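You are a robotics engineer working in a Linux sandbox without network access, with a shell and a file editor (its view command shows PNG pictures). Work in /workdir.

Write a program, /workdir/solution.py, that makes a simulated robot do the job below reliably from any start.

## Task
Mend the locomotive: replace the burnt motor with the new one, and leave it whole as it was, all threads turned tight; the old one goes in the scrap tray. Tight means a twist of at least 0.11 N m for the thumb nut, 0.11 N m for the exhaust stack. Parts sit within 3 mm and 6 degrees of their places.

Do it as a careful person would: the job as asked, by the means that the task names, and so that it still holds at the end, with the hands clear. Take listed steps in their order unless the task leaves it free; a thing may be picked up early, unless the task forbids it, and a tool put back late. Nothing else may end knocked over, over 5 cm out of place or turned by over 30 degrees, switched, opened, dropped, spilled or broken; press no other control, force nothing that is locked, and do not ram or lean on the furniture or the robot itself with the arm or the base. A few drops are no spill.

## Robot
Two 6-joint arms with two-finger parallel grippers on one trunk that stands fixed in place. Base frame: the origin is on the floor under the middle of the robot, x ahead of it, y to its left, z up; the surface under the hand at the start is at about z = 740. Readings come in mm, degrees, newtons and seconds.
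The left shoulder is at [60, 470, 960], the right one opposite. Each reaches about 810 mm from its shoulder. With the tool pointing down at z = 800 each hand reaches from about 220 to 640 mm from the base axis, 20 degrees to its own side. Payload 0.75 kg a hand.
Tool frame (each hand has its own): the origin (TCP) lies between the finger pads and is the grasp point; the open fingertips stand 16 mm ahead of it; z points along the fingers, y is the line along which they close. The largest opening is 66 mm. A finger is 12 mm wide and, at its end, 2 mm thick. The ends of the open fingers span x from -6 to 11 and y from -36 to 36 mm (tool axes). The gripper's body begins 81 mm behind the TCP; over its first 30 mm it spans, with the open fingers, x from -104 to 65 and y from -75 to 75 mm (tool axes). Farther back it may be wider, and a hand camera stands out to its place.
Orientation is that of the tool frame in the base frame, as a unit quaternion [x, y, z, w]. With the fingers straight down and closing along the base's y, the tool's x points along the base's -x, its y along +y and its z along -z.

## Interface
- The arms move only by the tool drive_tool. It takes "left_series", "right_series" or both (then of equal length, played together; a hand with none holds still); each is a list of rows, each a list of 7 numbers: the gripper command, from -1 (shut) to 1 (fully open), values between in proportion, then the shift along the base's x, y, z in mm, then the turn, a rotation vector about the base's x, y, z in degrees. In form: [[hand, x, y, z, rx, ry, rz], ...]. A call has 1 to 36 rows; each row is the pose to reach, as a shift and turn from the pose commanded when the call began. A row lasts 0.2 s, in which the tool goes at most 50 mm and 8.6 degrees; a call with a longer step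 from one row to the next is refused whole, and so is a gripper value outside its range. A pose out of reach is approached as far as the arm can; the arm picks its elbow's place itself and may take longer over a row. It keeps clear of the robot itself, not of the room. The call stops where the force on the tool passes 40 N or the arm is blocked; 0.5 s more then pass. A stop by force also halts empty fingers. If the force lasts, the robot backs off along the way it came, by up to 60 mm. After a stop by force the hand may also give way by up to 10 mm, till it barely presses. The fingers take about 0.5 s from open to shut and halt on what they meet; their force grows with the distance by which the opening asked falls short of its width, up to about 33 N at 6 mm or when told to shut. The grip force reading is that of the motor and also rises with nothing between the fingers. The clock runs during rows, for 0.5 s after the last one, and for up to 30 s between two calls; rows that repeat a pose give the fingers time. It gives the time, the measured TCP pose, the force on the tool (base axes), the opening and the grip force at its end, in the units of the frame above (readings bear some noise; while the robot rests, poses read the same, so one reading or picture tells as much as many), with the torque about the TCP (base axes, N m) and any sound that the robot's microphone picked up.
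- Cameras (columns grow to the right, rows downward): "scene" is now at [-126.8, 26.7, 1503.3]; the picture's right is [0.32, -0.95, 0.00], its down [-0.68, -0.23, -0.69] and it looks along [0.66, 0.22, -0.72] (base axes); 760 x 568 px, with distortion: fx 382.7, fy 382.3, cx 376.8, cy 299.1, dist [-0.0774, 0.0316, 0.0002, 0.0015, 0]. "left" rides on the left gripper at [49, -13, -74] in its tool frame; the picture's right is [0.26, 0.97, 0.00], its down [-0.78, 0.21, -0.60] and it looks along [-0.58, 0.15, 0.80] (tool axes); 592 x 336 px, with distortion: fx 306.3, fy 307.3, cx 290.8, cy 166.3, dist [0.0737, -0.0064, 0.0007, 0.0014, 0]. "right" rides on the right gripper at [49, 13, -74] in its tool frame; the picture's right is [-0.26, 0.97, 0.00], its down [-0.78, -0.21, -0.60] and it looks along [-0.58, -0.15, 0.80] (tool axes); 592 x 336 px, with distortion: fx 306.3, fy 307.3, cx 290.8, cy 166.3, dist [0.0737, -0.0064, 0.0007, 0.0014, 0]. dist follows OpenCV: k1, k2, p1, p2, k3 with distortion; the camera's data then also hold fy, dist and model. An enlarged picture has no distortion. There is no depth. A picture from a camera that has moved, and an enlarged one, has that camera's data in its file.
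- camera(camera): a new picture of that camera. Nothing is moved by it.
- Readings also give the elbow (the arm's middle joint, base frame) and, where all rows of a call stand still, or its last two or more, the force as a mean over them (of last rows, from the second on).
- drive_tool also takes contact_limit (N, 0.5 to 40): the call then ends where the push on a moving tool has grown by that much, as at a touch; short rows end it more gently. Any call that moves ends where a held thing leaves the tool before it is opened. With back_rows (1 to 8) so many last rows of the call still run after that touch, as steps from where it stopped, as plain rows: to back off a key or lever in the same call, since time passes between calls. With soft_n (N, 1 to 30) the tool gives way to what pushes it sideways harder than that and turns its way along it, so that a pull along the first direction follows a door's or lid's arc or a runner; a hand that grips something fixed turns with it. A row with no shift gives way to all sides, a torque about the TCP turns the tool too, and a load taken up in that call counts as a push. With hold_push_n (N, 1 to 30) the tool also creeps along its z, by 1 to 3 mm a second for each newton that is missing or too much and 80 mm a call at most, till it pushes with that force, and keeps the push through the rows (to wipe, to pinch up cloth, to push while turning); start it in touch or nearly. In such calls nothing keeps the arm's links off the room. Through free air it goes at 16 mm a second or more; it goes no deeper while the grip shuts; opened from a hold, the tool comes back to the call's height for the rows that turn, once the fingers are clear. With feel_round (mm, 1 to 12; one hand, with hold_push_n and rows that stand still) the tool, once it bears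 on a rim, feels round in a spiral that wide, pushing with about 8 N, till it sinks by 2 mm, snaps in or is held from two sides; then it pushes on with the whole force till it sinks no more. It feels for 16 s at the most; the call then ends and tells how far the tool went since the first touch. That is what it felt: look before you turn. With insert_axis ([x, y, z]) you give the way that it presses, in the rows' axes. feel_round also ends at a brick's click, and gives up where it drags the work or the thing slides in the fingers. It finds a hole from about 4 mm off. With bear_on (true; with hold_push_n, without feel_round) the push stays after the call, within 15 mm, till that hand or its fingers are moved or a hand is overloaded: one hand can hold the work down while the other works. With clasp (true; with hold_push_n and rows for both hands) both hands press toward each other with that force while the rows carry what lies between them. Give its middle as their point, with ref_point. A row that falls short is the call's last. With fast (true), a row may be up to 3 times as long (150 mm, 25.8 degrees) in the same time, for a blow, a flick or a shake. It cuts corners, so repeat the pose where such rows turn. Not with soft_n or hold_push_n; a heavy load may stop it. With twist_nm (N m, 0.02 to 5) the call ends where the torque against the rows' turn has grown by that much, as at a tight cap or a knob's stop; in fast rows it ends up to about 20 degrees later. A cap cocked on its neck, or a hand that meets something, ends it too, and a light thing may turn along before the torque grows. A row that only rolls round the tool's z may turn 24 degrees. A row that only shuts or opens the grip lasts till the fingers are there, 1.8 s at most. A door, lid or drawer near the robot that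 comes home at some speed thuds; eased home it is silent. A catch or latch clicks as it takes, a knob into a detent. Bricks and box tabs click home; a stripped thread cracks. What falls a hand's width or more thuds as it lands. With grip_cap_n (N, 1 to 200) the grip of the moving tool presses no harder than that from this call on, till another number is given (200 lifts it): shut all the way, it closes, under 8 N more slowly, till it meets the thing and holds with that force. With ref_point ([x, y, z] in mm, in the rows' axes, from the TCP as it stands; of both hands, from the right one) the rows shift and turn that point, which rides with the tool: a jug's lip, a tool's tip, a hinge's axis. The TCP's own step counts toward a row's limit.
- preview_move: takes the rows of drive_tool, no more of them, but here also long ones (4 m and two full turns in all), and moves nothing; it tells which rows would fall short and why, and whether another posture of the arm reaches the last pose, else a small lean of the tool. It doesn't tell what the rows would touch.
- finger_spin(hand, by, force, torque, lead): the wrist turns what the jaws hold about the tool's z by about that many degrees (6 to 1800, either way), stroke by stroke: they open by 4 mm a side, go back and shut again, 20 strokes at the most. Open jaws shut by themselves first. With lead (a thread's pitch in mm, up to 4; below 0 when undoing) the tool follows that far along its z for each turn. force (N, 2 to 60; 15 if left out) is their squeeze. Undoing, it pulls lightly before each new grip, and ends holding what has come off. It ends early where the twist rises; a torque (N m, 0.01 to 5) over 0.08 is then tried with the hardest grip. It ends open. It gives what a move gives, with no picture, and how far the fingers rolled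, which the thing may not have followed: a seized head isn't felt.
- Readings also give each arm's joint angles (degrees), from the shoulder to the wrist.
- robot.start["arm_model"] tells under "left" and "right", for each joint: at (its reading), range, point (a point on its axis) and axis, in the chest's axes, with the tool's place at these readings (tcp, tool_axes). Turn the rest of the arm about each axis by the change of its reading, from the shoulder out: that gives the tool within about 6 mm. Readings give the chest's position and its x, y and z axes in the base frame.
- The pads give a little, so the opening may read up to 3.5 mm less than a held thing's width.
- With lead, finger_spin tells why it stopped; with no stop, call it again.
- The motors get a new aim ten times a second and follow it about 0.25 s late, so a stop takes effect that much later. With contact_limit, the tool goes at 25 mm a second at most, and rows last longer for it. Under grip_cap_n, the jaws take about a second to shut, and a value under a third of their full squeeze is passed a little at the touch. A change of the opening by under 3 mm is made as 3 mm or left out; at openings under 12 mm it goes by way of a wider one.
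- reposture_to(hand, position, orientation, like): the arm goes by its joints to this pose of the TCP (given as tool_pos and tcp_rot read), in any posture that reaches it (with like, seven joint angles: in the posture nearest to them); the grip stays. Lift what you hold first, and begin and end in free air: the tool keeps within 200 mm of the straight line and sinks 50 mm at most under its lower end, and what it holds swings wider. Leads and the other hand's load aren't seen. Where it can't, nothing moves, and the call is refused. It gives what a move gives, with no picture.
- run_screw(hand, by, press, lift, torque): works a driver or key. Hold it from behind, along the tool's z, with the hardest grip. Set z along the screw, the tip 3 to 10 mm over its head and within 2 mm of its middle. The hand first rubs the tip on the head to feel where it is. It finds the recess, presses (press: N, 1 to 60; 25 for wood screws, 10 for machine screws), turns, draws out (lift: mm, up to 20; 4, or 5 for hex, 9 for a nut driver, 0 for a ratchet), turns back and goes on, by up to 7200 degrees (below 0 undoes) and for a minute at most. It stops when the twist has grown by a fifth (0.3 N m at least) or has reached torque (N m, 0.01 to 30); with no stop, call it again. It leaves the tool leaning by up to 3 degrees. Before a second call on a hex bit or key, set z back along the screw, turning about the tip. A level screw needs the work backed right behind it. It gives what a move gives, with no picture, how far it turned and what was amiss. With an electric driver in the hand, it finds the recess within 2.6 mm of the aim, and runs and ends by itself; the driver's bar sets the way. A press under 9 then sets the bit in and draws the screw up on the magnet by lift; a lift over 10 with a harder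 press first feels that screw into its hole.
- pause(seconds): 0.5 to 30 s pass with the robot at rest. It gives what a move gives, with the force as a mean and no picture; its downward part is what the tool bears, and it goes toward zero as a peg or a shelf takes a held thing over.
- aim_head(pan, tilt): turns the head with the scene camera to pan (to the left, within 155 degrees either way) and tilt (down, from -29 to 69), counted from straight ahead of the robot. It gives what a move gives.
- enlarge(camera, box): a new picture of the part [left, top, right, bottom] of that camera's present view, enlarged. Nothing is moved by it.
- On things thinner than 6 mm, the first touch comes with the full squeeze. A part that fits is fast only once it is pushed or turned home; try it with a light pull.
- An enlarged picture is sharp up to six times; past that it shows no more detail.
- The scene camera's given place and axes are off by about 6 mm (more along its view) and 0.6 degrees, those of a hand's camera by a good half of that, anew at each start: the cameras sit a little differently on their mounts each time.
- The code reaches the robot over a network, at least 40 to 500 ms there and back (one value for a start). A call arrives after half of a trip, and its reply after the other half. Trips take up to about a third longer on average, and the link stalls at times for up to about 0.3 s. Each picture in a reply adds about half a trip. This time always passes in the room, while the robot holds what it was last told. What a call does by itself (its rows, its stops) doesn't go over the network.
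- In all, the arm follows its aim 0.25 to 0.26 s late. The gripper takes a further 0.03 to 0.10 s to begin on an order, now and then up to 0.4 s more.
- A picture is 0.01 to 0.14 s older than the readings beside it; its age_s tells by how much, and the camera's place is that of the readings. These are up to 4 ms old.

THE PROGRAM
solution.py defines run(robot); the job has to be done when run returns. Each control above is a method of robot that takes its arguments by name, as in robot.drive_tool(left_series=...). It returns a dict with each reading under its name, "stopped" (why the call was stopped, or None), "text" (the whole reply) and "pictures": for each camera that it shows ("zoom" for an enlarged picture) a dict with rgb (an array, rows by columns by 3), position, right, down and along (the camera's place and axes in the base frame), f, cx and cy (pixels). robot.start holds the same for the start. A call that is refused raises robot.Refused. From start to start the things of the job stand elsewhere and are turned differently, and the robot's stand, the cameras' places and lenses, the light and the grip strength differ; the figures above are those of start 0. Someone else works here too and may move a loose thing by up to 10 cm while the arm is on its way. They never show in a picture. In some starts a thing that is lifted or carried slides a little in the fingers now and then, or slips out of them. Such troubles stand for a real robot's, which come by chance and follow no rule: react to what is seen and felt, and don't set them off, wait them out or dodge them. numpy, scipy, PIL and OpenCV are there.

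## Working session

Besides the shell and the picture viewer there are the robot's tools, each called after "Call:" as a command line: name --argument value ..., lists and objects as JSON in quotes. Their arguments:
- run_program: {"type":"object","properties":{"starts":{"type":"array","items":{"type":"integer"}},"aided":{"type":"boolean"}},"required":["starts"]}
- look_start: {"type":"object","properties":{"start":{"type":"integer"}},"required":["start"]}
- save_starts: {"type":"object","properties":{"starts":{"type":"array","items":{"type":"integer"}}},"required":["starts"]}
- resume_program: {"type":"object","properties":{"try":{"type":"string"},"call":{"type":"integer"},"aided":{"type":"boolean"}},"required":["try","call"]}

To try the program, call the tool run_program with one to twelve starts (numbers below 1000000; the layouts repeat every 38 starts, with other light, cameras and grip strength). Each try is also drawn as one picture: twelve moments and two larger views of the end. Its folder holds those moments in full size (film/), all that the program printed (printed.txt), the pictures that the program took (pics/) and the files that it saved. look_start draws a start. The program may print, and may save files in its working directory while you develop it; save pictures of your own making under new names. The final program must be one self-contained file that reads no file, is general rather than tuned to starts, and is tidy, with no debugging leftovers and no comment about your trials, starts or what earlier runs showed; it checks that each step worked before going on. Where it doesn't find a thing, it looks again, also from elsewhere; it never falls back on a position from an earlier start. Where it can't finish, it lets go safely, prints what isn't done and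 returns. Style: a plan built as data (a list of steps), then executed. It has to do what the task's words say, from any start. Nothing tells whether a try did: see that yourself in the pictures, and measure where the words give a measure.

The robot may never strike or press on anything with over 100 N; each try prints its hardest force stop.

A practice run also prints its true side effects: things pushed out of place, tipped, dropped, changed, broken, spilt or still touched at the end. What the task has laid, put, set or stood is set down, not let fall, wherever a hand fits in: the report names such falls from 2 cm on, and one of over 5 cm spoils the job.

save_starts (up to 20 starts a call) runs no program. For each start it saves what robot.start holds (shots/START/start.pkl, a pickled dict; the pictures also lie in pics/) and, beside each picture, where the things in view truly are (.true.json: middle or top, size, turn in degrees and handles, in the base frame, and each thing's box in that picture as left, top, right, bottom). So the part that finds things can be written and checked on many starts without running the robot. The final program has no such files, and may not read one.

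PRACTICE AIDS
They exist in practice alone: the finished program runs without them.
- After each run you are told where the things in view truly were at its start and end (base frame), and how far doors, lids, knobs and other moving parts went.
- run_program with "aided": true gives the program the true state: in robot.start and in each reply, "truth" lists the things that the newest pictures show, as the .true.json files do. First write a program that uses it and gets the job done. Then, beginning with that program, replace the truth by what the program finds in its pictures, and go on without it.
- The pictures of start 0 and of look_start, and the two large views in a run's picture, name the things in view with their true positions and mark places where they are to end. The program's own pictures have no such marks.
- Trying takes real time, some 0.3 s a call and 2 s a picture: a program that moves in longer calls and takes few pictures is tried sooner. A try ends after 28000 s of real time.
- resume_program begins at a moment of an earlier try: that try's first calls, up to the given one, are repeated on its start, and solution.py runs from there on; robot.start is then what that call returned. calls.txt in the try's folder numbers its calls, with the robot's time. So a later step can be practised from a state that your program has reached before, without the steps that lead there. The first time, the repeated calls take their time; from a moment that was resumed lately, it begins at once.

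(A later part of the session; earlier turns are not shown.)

```bash
cd /workdir && sed -n 1,420p dev/job.py
```

```text
from world import *
import copy


# ---------------------------------------------------------------- ways to move

REACH, FULL_REACH = 585.0, 601.0        # from shoulder to wrist: with ease, and at most
PITCHES = [sign * pitch for pitch in (0, 6, 12, 18, 26, 34, 42, 50, 64, 78, 90) for sign in (1, -1)][1:]
STROKE = 147.0              # the last joint turns a thread from this angle to its opposite
RESISTING, TIGHT, ENOUGH = 0.1, 0.21, 0.15      # N m: a thread begins to bear; it is tight; it will do where the fingers slip
FREE_HEIGHT = 4.5           # how far over its place a part rests on its thread's start
ATTEMPTS = 5


def lattice(x, y, z, spacing):
    axes = [np.linspace(low, high, math.ceil((high - low) / spacing) + 1) for low, high in (x, y, z)]
    return np.stack(np.meshgrid(*axes), -1).reshape(-1, 3)


FINGER_POINTS = np.vstack([lattice(x, y, (z, z), 7) for z, x, y in (
    (16, (-0.5, 9.4), (0, 2)), (5, (-5, 12), (1, 7)), (-7, (-9, 14), (2, 12)), (-18, (-13, 17), (3, 17)),
    (-30, (-17, 19), (4, 22)), (-43, (-22, 25), (4, 46)), (-56, (-27, 27), (5, 46)), (-70, (-32, 26), (5, 45)))])
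BODY_POINTS = np.vstack([lattice((-104, 65), (-75, 75), (z, z), 14) for z in (-81, -111)] + [lattice((30, 74), (-38, 38), (-74, -56), 18)])


def gripper_points(gap):
    return np.vstack([(FINGER_POINTS + (0, gap / 2, 0)) * (1, s, 1) for s in (-1, 1)] + [BODY_POINTS])


def box_distance(points, bounds):
    return np.linalg.norm(np.maximum(np.maximum(bounds[0] - points, points - bounds[1]), 0), axis=-1)


def rolled(grasp, angle):
    return grasp @ twist(np.r_[0, 0, 0, 0, 0, angle], PAD)


def rolling(T, centre, start, end, step):
    """The poses that T takes as it turns about a line along its z through the centre."""
    angles = np.linspace(start, end, math.ceil(abs(end - start) / step) + 1)[1:]
    return [twist(np.r_[0, 0, 0, angle * T[:3, 2]], centre) @ T for angle in angles]


class Planner:
    """Chooses hands, grasps, resting places and ways."""

    def __init__(self, world):
        self.world = world

    def clearance(self, points, without=None):
        """How far each point is from the nearest thing."""
        distances = [box_distance(points, bounds) for bounds in FIXED_BOXES] + [box_distance(apply(self.world.hands[0].frame, points), TRUNK)]
        distances += [box_distance(apply(inv(T), points), PARTS[name].bounds) for name, T in self.world.at.items() if name != without]
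        return np.min(distances, axis=0)

    def allows(self, hand, tool, name):
        """Whether the hand can open, close and lift the part at this pose."""
        part = PARTS[name]
        if abs(tool[2, 1]) > 0.25 or max(hand.stretch(tool), hand.stretch(raised(tool, part.lift))) > REACH:
            return False
        points = gripper_points(part.opening)
        if (self.clearance(apply(tool, points), name) < 0.01 + 0.08 * (16 - points[:, 2])).any():
            return False
        try:
            return abs(hand.joints_for(tool)[5]) < 165
        except Trouble:
            return False

    def poses_allowed(self, hand, name, grasp, places):
        """Those poses of a part, at the first place that has any, in which the hand can hold it; the easiest first."""
        for place in places:
            poses = [T for T in turned(place, PARTS[name]) if self.allows(hand, T @ grasp, name)]
            if poses:
                return sorted(poses, key=lambda T: abs(hand.joints_for(T @ grasp)[5]))
        return []

    def transfer(self, name, source, places):
        """The hand, the most upright grasp (a tool pose in the part's frame) and the part's two poses for a move, or None."""
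        part = PARTS[name]
        tilts = [math.degrees(math.acos(min(1, T[2, 2]))) for T in (source, places[0])]
        for pitch in sorted(PITCHES, key=lambda pitch: max(abs(abs(pitch) - tilt) for tilt in tilts)):
            for hand in sorted(self.world.hands, key=lambda hand: np.linalg.norm(hand.shoulder - source[:3, 3])):
                for spin in part.spins:
                    grasp = pose((0, 0, part.hold), downward(spin) @ rot((0, pitch, 0))) @ pose(-PAD)
                    starts = self.poses_allowed(hand, name, grasp, [source])
                    ends = starts and self.poses_allowed(hand, name, grasp, places)
                    if ends:
                        return hand, grasp, starts[0], ends[0]
        return None

    def onto_stud(self, name, source):
        """The same for the move of a threaded part to its place, gripped for the first stroke."""
        hand, grasp = self.screwing(name)
        starts = self.poses_allowed(hand, name, rolled(grasp, -STROKE), [source])
        return (hand, rolled(grasp, -STROKE), starts[0], pose(PARTS[name].place)) if starts else None

    def stopover(self, name, plan_from):
        """A move to a resting pose on the board from which a plan can be made."""
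        for spot in self.spots(name)[:60:4]:
            for T in resting_poses(PARTS[name]):
                move = plan_from(spot @ T) and self.transfer(name, self.world.at[name], [spot @ T])
                if move:
                    return move
        raise Trouble(f"no hand can move the {name}")

    def spots(self, name):
        """Places on the board for a part: the roomy ones first, and of those the near ones."""
        bounds = PARTS[name].bounds
        spots = lattice(np.add(BOARD_X, (12, -12)) - bounds[:, 0], np.add(BOARD_Y, (12, -12)) - bounds[:, 1], (BOARD_TOP, BOARD_TOP), 15)
        others = [(FIXED_BOXES[1], 40), (FIXED_BOXES[2], 60 + 0.6 * bounds[1, 2])]
        for other, T in self.world.at.items():
            if other != name and other not in self.world.fitted:
                corners = apply(T, PARTS[other].shape.corners)
                tallest = max(bounds[1, 2], corners[:, 2].max() - BOARD_TOP)
                others.append((np.array([corners.min(0), corners.max(0)]), (60 if other in ("tray", "new motor") else 30) + 0.6 * tallest))
        room = np.min([box_distance(spots[:, :2], (area - bounds[::-1])[:, :2]) / wanted for area, wanted in others], axis=0)
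        in_view = apply(self.world.hands[0].frame, spots)[:, 0] + bounds[0, 0] > TRUNK[1, 0] + 45
        cost = np.linalg.norm(spots - PARTS[name].place, axis=1) + 600 * np.maximum(1 - room, 0) + 0.5 * np.maximum(spots[:, 0], -60)
        return [pose(spots[k]) for k in np.argsort(cost) if room[k] > 0.35 and in_view[k]]

    def spot_for(self, hand, name, grasp):
        """The part's pose at the best spot at which this grasp can stand it."""
        poses = self.poses_allowed(hand, name, grasp, self.spots(name))
        if not poses:
            raise Trouble(f"there is no room for the {name}")
        return poses[0]

    def screwing(self, name):
        """The hand for a threaded part, and its grasp in the middle of a stroke: upright, or leant as far as reach asks."""
        part = PARTS[name]
        hand = min(self.world.hands, key=lambda hand: np.linalg.norm(hand.shoulder - part.place))
        away = part.place - hand.shoulder
        for lean in np.arange(0, 15, 0.5):
            grasp = pose((0, 0, part.hold), downward(math.degrees(math.atan2(away[1], away[0]))) @ rot((0, -lean, 0))) @ pose(-PAD)
            if hand.stretch(raised(pose(part.place) @ grasp, part.entry + 2)) < FULL_REACH:
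                return hand, grasp
        raise Trouble(f"no hand reaches the {name}")

    def way(self, hand, T):
        """The corners of the lowest way to T that goes up, across and down, clear of everything."""
        points = gripper_points(hand.gap)
        if self.world.held:
            _, name, grip = self.world.held
            points = np.vstack([points, apply(grip, lattice(*PARTS[name].bounds.T, 12))])
        start = hand.pose
        for level in np.arange(max(start[2, 3], T[2, 3]), 1150, 15):
            up, over = (raised(end, level - end[2, 3]) for end in (start, T))
            path = hand.line(hand.joints_for(up), over, 18)
            if all(self.clearance(apply(hand.pose_at(q), points)).min() > 12 for q in path):
                return [corner for corner, end in ((up, start), (over, T)) if corner[2, 3] > end[2, 3] + 2] + [T]
        raise Trouble("there is no clear way")

    def viewpoint(self, hand, T, target):
        """The pose at or beside T from which the camera tells best where the target on the locomotive is."""
        view, rated = copy.copy(hand.last_view), []
        for shift in lattice((-65, 65), (-65, 65), (0, 0), 65):
            tool = pose(shift) @ T
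            things = self.world.things(hand, tool)
            view.pose = tool @ hand.mount
            points, normal, _, _ = outline(view, list(things.values()), [k for k, name in enumerate(things) if name in self.world.loco], 10)
            J = jacobian(view, points, normal, target) if len(points) else np.zeros((0, 6))
            doubt = math.sqrt(np.trace(np.linalg.inv(J.T @ J / 9 + np.eye(6) / 9)[:3, :3]))
            rated.append((doubt + 0.003 * np.linalg.norm(shift) + 0.2 * max(0, hand.stretch(tool) - FULL_REACH), tool))
        return min(rated, key=lambda r: r[0])[1]


# ---------------------------------------------------------------- the work

class Mender:
    """The steps of the job. Each of them can be taken up again from wherever it broke off."""

    def __init__(self, robot):
        self.troubles = (Trouble, robot.Refused)
        self.hands = [Hand(robot, name) for name in ("left", "right")]
        self.world = World(robot, self.hands)
        self.planner = Planner(self.world)
        self.undone = {name: 0.0 for name, part in PARTS.items() if part.thread}      # degrees from tight

    def travel(self, hand, T):
        for corner in self.planner.way(hand, T):
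            hand.move(corner)

    def rest_pose(self, hand):
        return inv(hand.frame) @ pose((330, 500 * hand.side, 1060), downward())

    def busy_hands(self):
        return [hand for hand in self.hands if np.linalg.norm(offset(hand.pose, self.rest_pose(hand))[:3]) > 40]

    def rest(self):
        for hand in self.busy_hands():
            self.travel(hand, self.rest_pose(hand))

    # ---- taking and leaving

    def take(self, hand, name, T, grasp):
        """Close the fingers on a part that is at T."""
        part, world = PARTS[name], self.world
        over = apply(T, part.shape.corners)[:, 2].max() - apply(T, (0, 0, part.hold))[2] + 26
        hand.set_gap(part.opening)
        self.travel(hand, raised(T @ grasp, over))
        for _ in range(3):
            if name in world.fitted:
                world.take_bearings(hand)
            else:
                T = world.sight_loose(hand, hand.view(), name, T)
            miss = offset(hand.pose, raised(T @ grasp, over))
            if np.linalg.norm(miss[:2]) < 4 and np.linalg.norm(miss[3:]) < 1.2:
                break
            hand.move(raised(T @ grasp, over))
        world.at[name] = T
        goal = apply(T @ grasp, PAD)
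        hand.ease(goal + (0, 0, over - 8), PAD, 1.0, 0.1)
        hand.plumb(goal, PAD, 7)
        self.close_on(hand, name, goal)

    def close_on(self, hand, name, goal):
        hand.ease(goal, PAD, 1.0, 0.5)
        hand.set_gap(0)
        if not -4 < hand.gap - PARTS[name].width < 1.5:
            raise Trouble(f"the fingers did not close on the {name}")

    def pick_up(self, hand, name):
        """Lift a gripped part straight up, till it is clear."""
        world, start = self.world, hand.pose
        height = PARTS[name].lift if world.on_chassis(name) else 25
        world.held = hand, name, inv(start) @ world.at.pop(name)
        world.fitted.discard(name)
        hand.plumb(apply(start, PAD) + (0, 0, 16), PAD, 6)
        hand.move(raised(start, height), 12)

    def release(self, T):
        """Let go of the held part, which rests at T, and rise clear of it."""
        hand, name, _ = self.world.held
        self.world.held, self.world.at[name] = None, T
        self.withdraw(hand, name)

    def withdraw(self, hand, name):
        hand.set_gap(PARTS[name].opening)
        top = apply(self.world.at[name], PARTS[name].shape.corners)[:, 2].max()
        hand.move(raised(hand.pose, top - apply(hand.pose, PAD)[2] + 26), 10)

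    def fetch(self, name, plan_from):
        """Pick up a part as planned from where it is, if need be by way of a stopover; returns its planned end pose."""
        for _ in range(3):
            plan = plan_from(self.world.at[name])
            hand, grasp, start, end = plan or self.planner.stopover(name, plan_from)
            self.take(hand, name, start, grasp)
            self.pick_up(hand, name)
            if plan:
                return end
            self.set_down(end)
            self.rest()
            self.world.survey()
        raise Trouble(f"the {name} does not lie right for any hand")

    def set_down(self, T, onto=None):
        """Stand the held part at T, on the board or on a loose thing."""
        world = self.world
        hand, name, grip = world.held
        self.travel(hand, raised(T @ inv(grip), 30))
        view = hand.view()
        world.sight_held(view)
        if onto:
            world.sight_loose(hand, view, onto, world.at[onto])
        grip = world.held[2]
        hand.move(raised(T @ inv(grip), 7), 8)
        hand.press(3, 1.2)
        if (hand.pose @ grip)[2, 3] > T[2, 3] + 6:
            raise Trouble(f"the {name} does not come down")
        self.release(T)

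    def hover(self, T, height, within):
        """Hold the part at this height over its place, where its pose is T."""
        for _ in range(3):
            hand, _, grip = self.world.held
            hand.move(raised(T @ inv(grip), height), 12)
            self.world.sight_over_place()
            miss = offset(hand.pose @ self.world.held[2], T)
            if np.linalg.norm(miss[:2]) < within and np.linalg.norm(miss[3:5]) < 1.8 and abs(miss[5]) < 0.3 * within:
                return

    def seat(self, T):
        """Bring the held part down onto its place, where its pose is T."""
        world = self.world
        hand, name, grip = world.held
        part = PARTS[name]
        key = apply(T, part.key)
        home = key + (0, 0, FREE_HEIGHT if part.thread else 0)
        self.travel(hand, self.planner.viewpoint(hand, raised(T @ inv(grip), part.lift), key))
        world.sight_held(world.take_bearings(hand))
        self.hover(T, part.lift, 4)
        for _ in range(3):
            self.hover(T, part.entry + 10, 2.5)
            point = apply(world.held[2], part.key)
            hand.ease(key + (0, 0, part.entry + 5), point, 0.35, 0.1)
            hand.plumb(home + (0, 0, 1), point, 3.5)
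            for force, options in ((4, {}), (6, dict(feel_round=3))):
                hand.press(force, 1.2, **options)
                if apply(hand.pose, point)[2] < home[2] + 2.8:
                    return
            hand.plumb(apply(hand.pose, point) + (0, 0, 10), point)
        raise Trouble(f"the {name} does not go home")

    # ---- threads

    def stroke(self, hand, name, angle, **options):
        """Turn the gripped part about its thread; positive angles tighten."""
        start = hand.q[5]
        try:
            hand.sweep(rolling(hand.pose, np.add(PARTS[name].place, (0, 0, PARTS[name].hold)), 0, angle, 17), **options)
        finally:
            self.undone[name] = max(0, self.undone[name] - math.copysign(hand.q[5] - start, angle))

    def regrip(self, hand, name, grasp, angle):
        """Take a new grip of a threaded part, rolled by this angle from the middle of the stroke; the fingers go back over it."""
        T = raised(pose(PARTS[name].place) @ grasp, 1.2)
        hand.set_gap(PARTS[name].opening)
        back = rolling(raised(T, 18), apply(raised(T, 18), PAD), rotvec(inv(T) @ hand.pose)[2], angle, 24)
        hand.sweep([raised(hand.pose, up) for up in (10, 18)] + back + [raised(back[-1], -down) for down in (0, 7, 13, 18)])
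        self.close_on(hand, name, apply(T, PAD))

    def unscrew(self, hand, name, grasp):
        """Turn a threaded part till it is free of its stud."""
        part = PARTS[name]
        self.take(hand, name, pose(part.place), rolled(grasp, STROKE))
        remaining = part.thread - self.undone[name]
        count = math.ceil(remaining / (2 * STROKE))
        for _ in range(count):
            self.stroke(hand, name, -remaining / count)
            self.regrip(hand, name, grasp, STROKE)
        for _ in range(6):
            self.stroke(hand, name, -2 * STROKE)
            if self.comes_off(hand, name):
                return
            self.regrip(hand, name, grasp, STROKE)
        raise Trouble(f"the {name} does not come off")

    def comes_off(self, hand, name):
        """Lift a little: whether the gripped part leaves the chassis behind. If not, it is set back."""
        start, grip = apply(hand.pose, PAD), inv(hand.pose) @ raised(pose(PARTS[name].place), FREE_HEIGHT)
        hand.plumb(start + (0, 0, 7), PAD, 3.5)
        try:
            if self.world.height_over_place(hand, name, grip) > FREE_HEIGHT + 3:
                self.world.at[name] = hand.pose @ grip
                return True
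        except Trouble as trouble:
            print(f"Unsure whether the {name} is free: {trouble}.")
        hand.plumb(start, PAD, 3.5)
        return False

    def tighten(self, hand, name, grasp):
        """Turn a threaded part on; whether it came tight."""
        running = [0.12]
        for _ in range(13):
            self.stroke(hand, name, 2 * STROKE, twist_nm=RESISTING)
            resists = hand.stopped or hand.torque > np.median(running) + RESISTING
            if not resists:
                running.append(hand.torque)
            self.regrip(hand, name, grasp, -STROKE)
            if resists:
                if self.nip_up(hand, name, np.median(running)):
                    return True
                self.regrip(hand, name, grasp, -STROKE)
        return False

    def nip_up(self, hand, name, running):
        """Turn on in small steps; whether the twist, less that of free running, grew to that of a tight thread."""
        peak = 0.0
        for step in range(16):
            self.stroke(hand, name, 4 if step < 3 else 8)
            torque = hand.torque - running
            peak = max(peak, torque)
            if peak > TIGHT or (peak > ENOUGH and torque < peak - 0.08):
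                return True
            if step > 5 and peak < 0.5 * RESISTING:
                break
        return peak > ENOUGH

    # ---- the steps

    def get_ready(self, _):
        for hand in self.busy_hands():
            hand.move(self.rest_pose(hand))
        self.world.find_loco()
        self.world.survey()
        for hand in self.hands:
            hand.set_gap(OPEN_GAP)
            self.travel(hand, pose((-150, 210 * hand.side, 900), downward()))
            self.world.calibrate(hand)
            for x, y, z, yaw in ((-130, 110, 960, -30), (-90, 40, 950, 0)):
                hand.move(pose((x, y * hand.side, z), downward(yaw * hand.side)))
                self.world.take_bearings(hand)
            self.rest()

    def set_aside(self, name):
        if not self.world.on_chassis(name):
            return
        spots = self.planner.spots(name)
        if name in self.undone and name in self.world.fitted:
            hand, grasp = self.planner.screwing(name)
            end = self.planner.spot_for(hand, name, rolled(grasp, -STROKE))
            self.unscrew(hand, name, grasp)
            self.pick_up(hand, name)
        else:
            end = self.fetch(name, lambda source: self.planner.transfer(name, source, spots))
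        self.set_down(end)

    def scrap(self, name):
        if "tray" not in self.world.at:
            self.look_for("tray")
        places = [self.world.at["tray"] @ pose((0, 0, TRAY_FLOOR))]
        if name not in self.world.scrapped:
            self.set_down(self.fetch(name, lambda source: self.planner.transfer(name, source, places)), "tray")
            self.rest()
        if not self.world.check_scrapped(name):
            raise Trouble(f"the {name} is not seen in the tray")

    def put_on(self, name):
        if name not in self.world.fitted:
            end = self.fetch(name, lambda source: self.planner.transfer(name, source, [pose(PARTS[name].place)]))
```

```bash
cd /workdir && sed -n 420,545p dev/job.py
```

```text
            end = self.fetch(name, lambda source: self.planner.transfer(name, source, [pose(PARTS[name].place)]))
            self.seat(end)
            self.release(end)
            self.rest()
        if not self.world.check_fitted(name):
            raise Trouble(f"the {name} is not seen in its place")

    def screw_on(self, name):
        part, world = PARTS[name], self.world
        hand, grasp = self.planner.screwing(name)
        if name in world.fitted:
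            self.take(hand, name, pose(part.place), rolled(grasp, -STROKE))
        else:
            self.seat(self.fetch(name, lambda source: self.planner.onto_stud(name, source)))
            world.held, world.at[name], self.undone[name] = None, pose(part.place), part.thread
            world.fitted.add(name)
        tight = self.tighten(hand, name, grasp)
        self.withdraw(hand, name)
        self.rest()
        if not tight or (self.undone[name] > 0.15 * part.thread and not world.check_fitted(name)):
            self.set_aside(name)
            raise Trouble(f"the {name} does not screw home")

    # ---- when things go wrong

    def look_for(self, name):
        """Search with the hands' cameras for a part that the scene camera does not show."""
        for hand in self.hands:
            for x, y, yaw in ((-60, 330, -90), (-150, 240, 0), (-150, 60, 0), (-60, 120, 90)):
                self.travel(hand, pose((x, y * hand.side, 990), downward(yaw * hand.side)))
                hand.set_gap(OPEN_GAP)
                if self.world.search([hand.view()], name):
                    return self.rest()
            self.rest()
        raise Trouble(f"the {name} is not to be found")

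    def free_hands(self, name):
        """Stand a held part on the board, open the fingers and bring the hands to rest."""
        world = self.world
        if world.held and world.held[0].holds:
            hand, _, grip = world.held
            hand.move(raised(hand.pose, PARTS[name].lift), 8)
            if "tray" not in world.at:
                world.survey()
            self.set_down(self.planner.spot_for(hand, name, inv(grip)))
        world.held = None
        for hand in self.busy_hands():
            hand.set_gap(PARTS[name].opening if name in PARTS else OPEN_GAP)
            hand.move(raised(hand.pose, 50), 12)
        self.rest()

    def recover(self, name):
        """Free the hands, and see anew where the part and all else is."""
        world = self.world
        self.free_hands(name)
        if name not in PARTS:
            return
        world.fitted.discard(name)
        world.survey()
        if name not in world.at and not (name == "burnt motor" and world.check_scrapped(name)):
            self.look_for(name)
        if name in self.undone and world.off_place(name) < 7:
            world.at[name] = pose(PARTS[name].place)
            world.fitted.add(name)
        elif name not in world.scrapped and world.off_place(name) < 4:
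            world.check_fitted(name)

    def perform(self, action, name):
        """Do a step; after a trouble, sort things out and try again."""
        for attempt in range(ATTEMPTS):
            try:
                if attempt:
                    self.recover(name)
                if name in PARTS and name not in {*self.world.at, *self.world.scrapped}:
                    self.look_for(name)
                action(self, name)
                self.rest()
                return self.world.survey()
            except self.troubles as trouble:
                print(f"Trouble with the {name}: {trouble}.")
        raise Trouble(f"giving up on the {name}")

    def let_go(self, name):
        """Leave things safe: put down what is held, if need be where it is, and take the hands away."""
        for _ in range(2):
            try:
                return self.free_hands(name)
            except self.troubles:
                if self.world.held:
                    hand, self.world.held = self.world.held[0], None
                    hand.lower_till_touch()


PLAN = [
    (Mender.get_ready, "locomotive"),
    (Mender.set_aside, "cab"),
    (Mender.set_aside, "stack"),
    (Mender.set_aside, "bonnet"),
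    (Mender.set_aside, "rear nut"),
    (Mender.set_aside, "front nut"),
    (Mender.set_aside, "ballast"),
    (Mender.scrap, "burnt motor"),
    (Mender.put_on, "new motor"),
    (Mender.put_on, "ballast"),
    (Mender.screw_on, "front nut"),
    (Mender.screw_on, "rear nut"),
    (Mender.put_on, "bonnet"),
    (Mender.screw_on, "stack"),
    (Mender.put_on, "cab"),
]


def run(robot):
    mender = Mender(robot)
    for index, (action, name) in enumerate(PLAN):
        try:
            mender.perform(action, name)
        except Trouble:
            mender.let_go(name)
            print("Not done:", "; ".join(f"{action.__name__.replace('_', ' ')}: {name}" for action, name in PLAN[index:]))
            return
    print("The motor is replaced and the locomotive is whole again.")
```

```bash
cd /workdir && cat dev/world.py
```

```text
from arm import *
from parts import *


# ---------------------------------------------------------------- what is where

PLANAR = np.array([1, 1, 0.02, 0.01, 0.01, 1])
SEEN, GLIMPSED = 0.45, 0.35         # shares of a thing's outline that a picture has to show


def match(view, things, names, pivot, sigma, **options):
    """Fit the named things, as one rigid group, to the picture."""
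    return fit(view, list(things.values()), [k for k, name in enumerate(things) if name in names], pivot, sigma, **options)


def fingers(tool, gap):
    return {s: (shape, tool @ pose((0, s * gap / 2, 0))) for s, shape in FINGERS.items()}


def frame_round(view, point, radius):
    """A box of the picture that holds a ball round the point."""
    size = np.array([view.width, view.height])
    half = size * np.clip(radius * view.f / np.linalg.norm(point - view.pose[:3, 3]) / view.width, 1 / 12, 0.5)
    middle = np.clip(view.project(point), half, size - half)
    return [round(v) for v in (*(middle - half), *(middle + half))]


def peaks(view, colour, radius, background, allowed, count=4):
    """The patches that look most like this colour would on grey, as (likeness, middle); their radius is in pixels."""
    wanted = tones(colour) - tones(GREY)
    miss = np.linalg.norm((view.tones - background - wanted) * (0.5, 1, 1), axis=2) / np.linalg.norm(wanted * (0.5, 1, 1))
    likeness = cv2.GaussianBlur((np.exp(-2 * miss ** 2) * allowed).astype(np.float32), (0, 0), radius / 2)
    tops = np.argwhere((likeness == cv2.dilate(likeness, np.ones((2 * int(radius) + 1,) * 2))) & (likeness > 0.15))
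    return sorted(((likeness[y, x], (x, y)) for y, x in tops), reverse=True)[:count]


def turned(T, part):
    """The poses in which a part looks as it does at T."""
    return [T @ pose(rotation=rot((0, 0, yaw))) for yaw in part.likeness]


def resting_poses(part):
    """How a part can rest with its mark over the origin of a level surface."""
    turns = [rot((0, 0, yaw)) for yaw in range(0, part.likeness[1] if len(part.likeness) > 1 else 360, 30)]
    if part.likeness == ROUND and part.bounds[1, 2] > 2 * part.width / 1.5:
        turns += [rot((0, 0, yaw)) @ rot((0, 90, 0)) for yaw in ROUND]
    return [pose((*-(R @ part.mark)[:2], -(part.shape.corners @ R[2]).min()), R) for R in turns]


class World:
    """Where the things are, in the work frame, and the ways to see it."""

    def __init__(self, robot, hands):
        self.robot, self.hands = robot, hands
        self.at = {name: pose(part.place) for name, part in PARTS.items() if name not in ("new motor", "tray")}
        self.fitted = set(self.at)      # the parts that sit in their places on the chassis
        self.scrapped = set()           # the parts that lie in the tray
        self.held = None                # (hand, name, the part's pose in the tool frame)
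        self.scene = None               # the scene camera's whole view

    def things(self, hand=None, tool=None):
        things = {"board": (BOARD, np.eye(4)), "chassis": (CHASSIS, np.eye(4))}
        things.update({name: (PARTS[name].shape, T) for name, T in self.at.items()})
        if hand:
            tool = hand.pose if tool is None else tool
            things.update(fingers(tool, hand.gap))
            if self.held:
                things[self.held[1]] = (PARTS[self.held[1]].shape, tool @ self.held[2])
        return things

    @property
    def loco(self):
        return {"chassis", *self.fitted}

    # ---- with the scene camera

    def close_up(self, point, radius):
        box = frame_round(self.scene, np.asarray(point, float), radius)
        view = View(self.robot.enlarge(camera="scene", box=box)["pictures"]["zoom"])
        view.pose = self.scene.pose
        return view

    def move_frame(self, motion):
        self.scene.pose = inv(motion) @ self.scene.pose
        for hand in self.hands:
            hand.frame = hand.frame @ motion

    def find_loco(self):
        """Find the locomotive, and lay the work frame on it."""
        for pan, tilt in ((0, 52), (25, 48), (-25, 48)):
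            self.robot.aim_head(pan=pan, tilt=tilt)
            self.scene = View(self.robot.camera(camera="scene")["pictures"]["scene"])
            pixels = np.stack(np.meshgrid(np.arange(self.scene.width), np.arange(self.scene.height)), -1)
            below = self.scene.on_level(pixels, 830).reshape(*pixels.shape[:2], 3)
            in_reach = (np.abs(below[..., :2] - (430, 0)) < (230, 400)).all(-1)
            radius = 40 * self.scene.f / 900
            for _, (x, y) in peaks(self.scene, GREEN, radius, np.median(self.scene.tones, axis=(0, 1)), in_reach):
                view = self.close_up(below[y, x], 330)
                for yaw in sorted(ROUND, key=lambda yaw: min(yaw, 360 - yaw)):
                    frame = pose((*below[y, x, :2], 0), rot((0, 0, yaw)))
                    view.pose = inv(frame) @ self.scene.pose
                    found = match(view, self.things(), self.loco | {"board"}, (0, 0, 800), (40, 40, 8, 0.5, 0.5, 12),
                                  reach=70, turns=(-12, -6, 0, 6, 12))
                    if found.score > GLIMPSED - 0.1:
                        self.move_frame(frame @ twist(found.x * (1, 1, 0, 0, 0, 1), np.zeros(3)))
                        found = match(self.close_up((0, 0, 780), 330), self.things(), self.loco | {"board"}, (0, 0, 780),
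                                      (6, 6, 6, 0.6, 0.6, 0.6), reach=20)
                        self.scene.pose = inv(found.motion) @ self.scene.pose
                        return
        raise Trouble("the locomotive is not to be seen")

    def follow_loco(self, view):
        """Keep the work frame on the locomotive, should it have been moved with or on its board."""
        for spread, options in ((4, dict(reach=12)), (50, dict(reach=180, turns=range(-15, 16, 5), tries=6))):
            found = match(view, self.things(), self.loco | {"board"}, (0, 0, 780), spread * PLANAR * (1, 1, 1, 1, 1, 0.25), **options)
            if found.score > GLIMPSED:
                self.move_frame(found.motion)
                view.pose = self.scene.pose
                found = match(view, self.things(), self.loco, (0, 0, 790), 2 * PLANAR, reach=12)
                return self.move_frame(found.motion if found.score > GLIMPSED else np.eye(4))
        raise Trouble("the board is not where it was")

    def survey(self):
        """See where the loose things lie now. One that is found nowhere is taken to be hidden where it was."""
        tiles = {y: self.close_up((-30, y, 760), 220) for y in (0, -230, 230)}
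        self.follow_loco(tiles[0])
        for view in tiles.values():
            view.pose = self.scene.pose
        loose, unseen = set(PARTS) - self.fitted - self.scrapped - {self.held and self.held[1]}, {}
        for name in sorted(loose & set(self.at)):
            view = tiles[min(tiles, key=lambda y: abs(y - self.at[name][1, 3]))]
            score, T = self.confirm(view, name, self.at[name])
            if score < GLIMPSED:
                unseen[name] = self.at.pop(name)
            else:
                self.at[name] = T
        for name in sorted(loose - set(self.at), reverse=True):
            if not self.search(tiles.values(), name) and name in unseen:
                self.at[name] = unseen[name]

    def confirm(self, view, name, T, spread=6.0):
        """How well a part is seen to rest near T, and its pose there."""
        part = PARTS[name]
        things = {**self.things(), name: (part.shape, T)}
        middle = apply(T, part.mark)
        turns = (0,) if part.likeness == ROUND and abs(T[2, 2]) > 0.9 else (-2 * spread, 0, 2 * spread)
        reach = 2 * spread * view.f / np.linalg.norm(middle - view.pose[:3, 3])
        found = match(view, things, {name}, middle, spread * PLANAR, reach=reach, turns=turns)
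        return (found.score if found.count > 15 else 0.0), found.motion @ T

    def search(self, views, name):
        """Look for a loose part in these pictures: on the bare board, in its place, then on other tops. Notes it if it is found."""
        best = GLIMPSED
        for guesses in (self.guesses(views, name, [GREY]), self.guesses_in_place(views, name), self.guesses(views, name, TOP_COLOURS)):
            for view, poses in guesses:
                for T in poses:
                    score, T = self.confirm(view, name, T, 8.0)
                    if score > best and self.is_free(name, T):
                        best, self.at[name] = score, T
                if best > SEEN:
                    return True
        return best > GLIMPSED

    def guesses(self, views, name, colours):
        """For the patches in a part's colour on the tops that have these colours: the picture, and how the part might rest there."""
        part, bodies, patches = PARTS[name], [body for other, body in self.things().items() if other != name], []
        for view in views:
            small = np.stack(np.meshgrid(np.arange(2, view.width, 4), np.arange(2, view.height, 4)), -1)
            shades = cast(bodies, view.pose[:3, 3], view.rays(small))[1].reshape(*small.shape[:2], 3)
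            board, tops = ((np.abs(shades[:, :, None] - among).max(-1) < 1).any(-1) for among in ([GREY], colours))
            if board.sum() > 200:
                background = np.median(view.tones[2::4, 2::4][board], axis=0)
                tops = cv2.resize(tops.astype(np.uint8), (view.width, view.height), interpolation=cv2.INTER_NEAREST)
                radius = 0.4 * np.ptp(part.bounds, axis=0).min() * view.f * -view.pose[2, 2] / (view.pose[2, 3] - BOARD_TOP)
                patches += [(likeness, pixel, view) for likeness, pixel in peaks(view, part.colour, radius, background, tops)]
        for _, pixel, view in sorted(patches, key=lambda patch: -patch[0])[:6]:
            poses = [pose((*view.on_level(pixel, level + apply(T, part.mark)[2])[0, :2], level)) @ T
                     for level in TOP_LEVELS for T in resting_poses(part)]
            yield view, [T for T in poses if self.is_borne(name, T)]

    def guesses_in_place(self, views, name):
        if PARTS[name].place:
            yield from ((view, [pose(PARTS[name].place)]) for view in views if view.inside(view.project(PARTS[name].place), 60))

    def is_borne(self, name, T):
        """Whether there is a top right under a part at T."""
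        bodies = [body for other, body in self.things().items() if other != name]
        depth = cast(bodies, np.r_[apply(T, PARTS[name].mark)[:2], 1000], np.array([[0, 0, -1.0]]))[0][0]
        return abs(1000 - depth - apply(T, PARTS[name].shape.corners)[:, 2].min()) < 1.5

    def is_free(self, name, T):
        """Whether a part at T is not just another one that is known to be there."""
        marks = [apply(at, PARTS[other].mark) for other, at in self.at.items() if other != name]
        return np.linalg.norm(np.subtract(marks, apply(T, PARTS[name].mark)), axis=1).min() > 14

    def off_place(self, name):
        """How far across a part is from its place on the chassis."""
        return np.linalg.norm((self.at[name][:3, 3] - PARTS[name].place)[:2])

    def on_chassis(self, name):
        return self.at[name][2, 3] > BOARD_TOP + 22

    def check_fitted(self, name):
        """Count a part as fitted if it is seen in its place."""
        view = self.close_up((0, 0, 810), 170)
        self.follow_loco(view)
        view.pose = self.scene.pose
        place = min(turned(pose(PARTS[name].place), PARTS[name]), key=lambda T: abs(offset(T, self.at[name])[5]))
        score, seen = self.confirm(view, name, place, 3.0)
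        miss = offset(place, seen)
        if score < GLIMPSED or np.linalg.norm(miss[:2]) > 2.4 or abs(miss[5]) > 3:
            return False
        self.at[name] = place
        self.fitted.add(name)
        return True

    def check_scrapped(self, name):
        """Count a part as scrapped if something dark is seen in the red tray."""
        if "tray" not in self.at:
            return False
        tray = self.at["tray"]
        view = self.close_up(tray[:3, 3], 110)
        inside = np.stack(np.meshgrid(np.arange(-40, 41), np.arange(-50, 51), [22]), -1)[:, :, 0]
        redness = sample(view.tones, view.project(apply(tray, inside)))[..., 1]
        if np.mean(redness < 0.5 * np.median(redness)) > 0.025:
            self.scrapped.add(name)
        return name in self.scrapped

    # ---- with a hand's camera

    def calibrate(self, hand):
        """Find how the camera sits on the hand, from the fingers in its picture."""
        view = hand.view()
        view.pose = hand.stated_mount
        things = {**fingers(np.eye(4), hand.gap), "backdrop": (BACKDROP, np.eye(4))}
        found = match(view, things, set(FINGERS), (0, 0, 0), (3, 3, 3, 0.3, 0.3, 0.3), reach=30)
        if found.score < 0.7:
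            raise Trouble(f"the {hand.name} camera does not show its fingers")
        hand.mount = inv(found.motion) @ hand.stated_mount

    def sight_loco(self, hand, view, things, needed=True):
        """The locomotive's motion against where the hand takes it to be."""
        sigma = 1.5 * np.maximum(np.sqrt(np.diag(hand.pose_doubt())), (1, 1, 1, 0.4, 0.4, 0.4))
        pivot = hand.pose[:3, 3]
        found = match(view, things, self.loco, pivot, sigma, reach=15, tries=2)
        if needed and found.score < SEEN:
            wide = match(view, things, self.loco | {"board"}, pivot, np.maximum(sigma, (6, 6, 6, 2, 2, 2)),
                         reach=45, turns=(-6, -4, -2, 0, 2, 4, 6), tries=5)
            found = max(found, wide, key=lambda f: f.score)
        if needed and found.score < GLIMPSED:
            raise Trouble(f"the {hand.name} camera does not find the locomotive")
        return found

    def take_bearings(self, hand, needed=True):
        """Correct the hand's pose by what its camera sees of the locomotive; a held part may hide it where it is not needed."""
        view = hand.view()
        found = self.sight_loco(hand, view, self.things(hand), needed)
        if found.score > GLIMPSED and found.count > 60:
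            hand.learn(inv(found.motion) @ hand.pose, found.info)
        view.pose = hand.pose @ hand.mount
        return view

    def sight(self, hand, view, name, T, sigma):
        """The fit of a part near T to a picture that may show the hand's fingers, or None."""
        part = PARTS[name]
        middle = apply(T, (0, 0, part.hold))
        reach = 3 * sigma[0] * view.f / np.linalg.norm(middle - view.pose[:3, 3])
        found = match(view, {**self.things(hand), name: (part.shape, T)}, {name}, middle, sigma, reach=reach, turns=(-sigma[5], 0, sigma[5]))
        return found if found.score > GLIMPSED - 0.07 and found.count > 25 else None

    def sight_loose(self, hand, view, name, T):
        """The pose of a loose part that should be near T; if it is not there, its place is forgotten."""
        tilt = 3 if T[2, 3] > BOARD_TOP + 20 else 0.7
        found = self.sight(hand, view, name, T, (4, 4, 2.5, tilt, tilt, 4))
        if not found:
            del self.at[name]
            raise Trouble(f"the {name} is not where it was")
        return found.motion @ T

    def sight_held(self, view):
        """See how the held part sits in the fingers; returns the covariance of that."""
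        hand, name, grip = self.held
        tilt = 0.7 if PARTS[name].thread else 4
        found = self.sight(hand, view, name, hand.pose @ grip, (2.5, 2.5, 2.5, tilt, tilt, tilt))
        if not found:
            return np.diag([4, 4, 4, 1, 1, 1.0])
        self.held = hand, name, inv(hand.pose) @ found.motion @ hand.pose @ grip
        return found.doubt(view)

    def sight_over_place(self):
        """See where the held part hangs over the locomotive, with the hand's camera and the scene camera."""
        hand = self.held[0]
        doubt = self.sight_held(self.take_bearings(hand, needed=False)) + hand.pose_doubt()
        _, name, grip = self.held
        view = self.close_up((0, 0, 840), 150)
        loco = match(view, self.things(hand), self.loco, (0, 0, 790), 2 * PLANAR, reach=8)
        view.pose = inv(loco.motion) @ view.pose
        found = self.sight(hand, view, name, hand.pose @ grip, (2, 2, 2, 0.7, 0.7, 1.5))
        if found and loco.score > GLIMPSED - 0.07:
            x = doubt @ np.linalg.solve(doubt + found.doubt(view), found.x)
            self.held = hand, name, inv(hand.pose) @ twist(x, found.pivot) @ hand.pose @ grip

    def height_over_place(self, hand, name, grip):
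        """How far a gripped part is seen to be over its place, be the locomotive lifted along or not."""
        view, T = hand.view(), hand.pose @ grip
        found = self.sight(hand, view, name, T, (2, 2, 2, 0.7, 0.7, 0.7))
        things = self.things(hand)
        things["gripped"] = things.pop(name)[0], T
        loco = self.sight_loco(hand, view, things)
        return (inv(loco.motion) @ (found.motion @ T if found else T))[2, 3] - PARTS[name].place[2]
```

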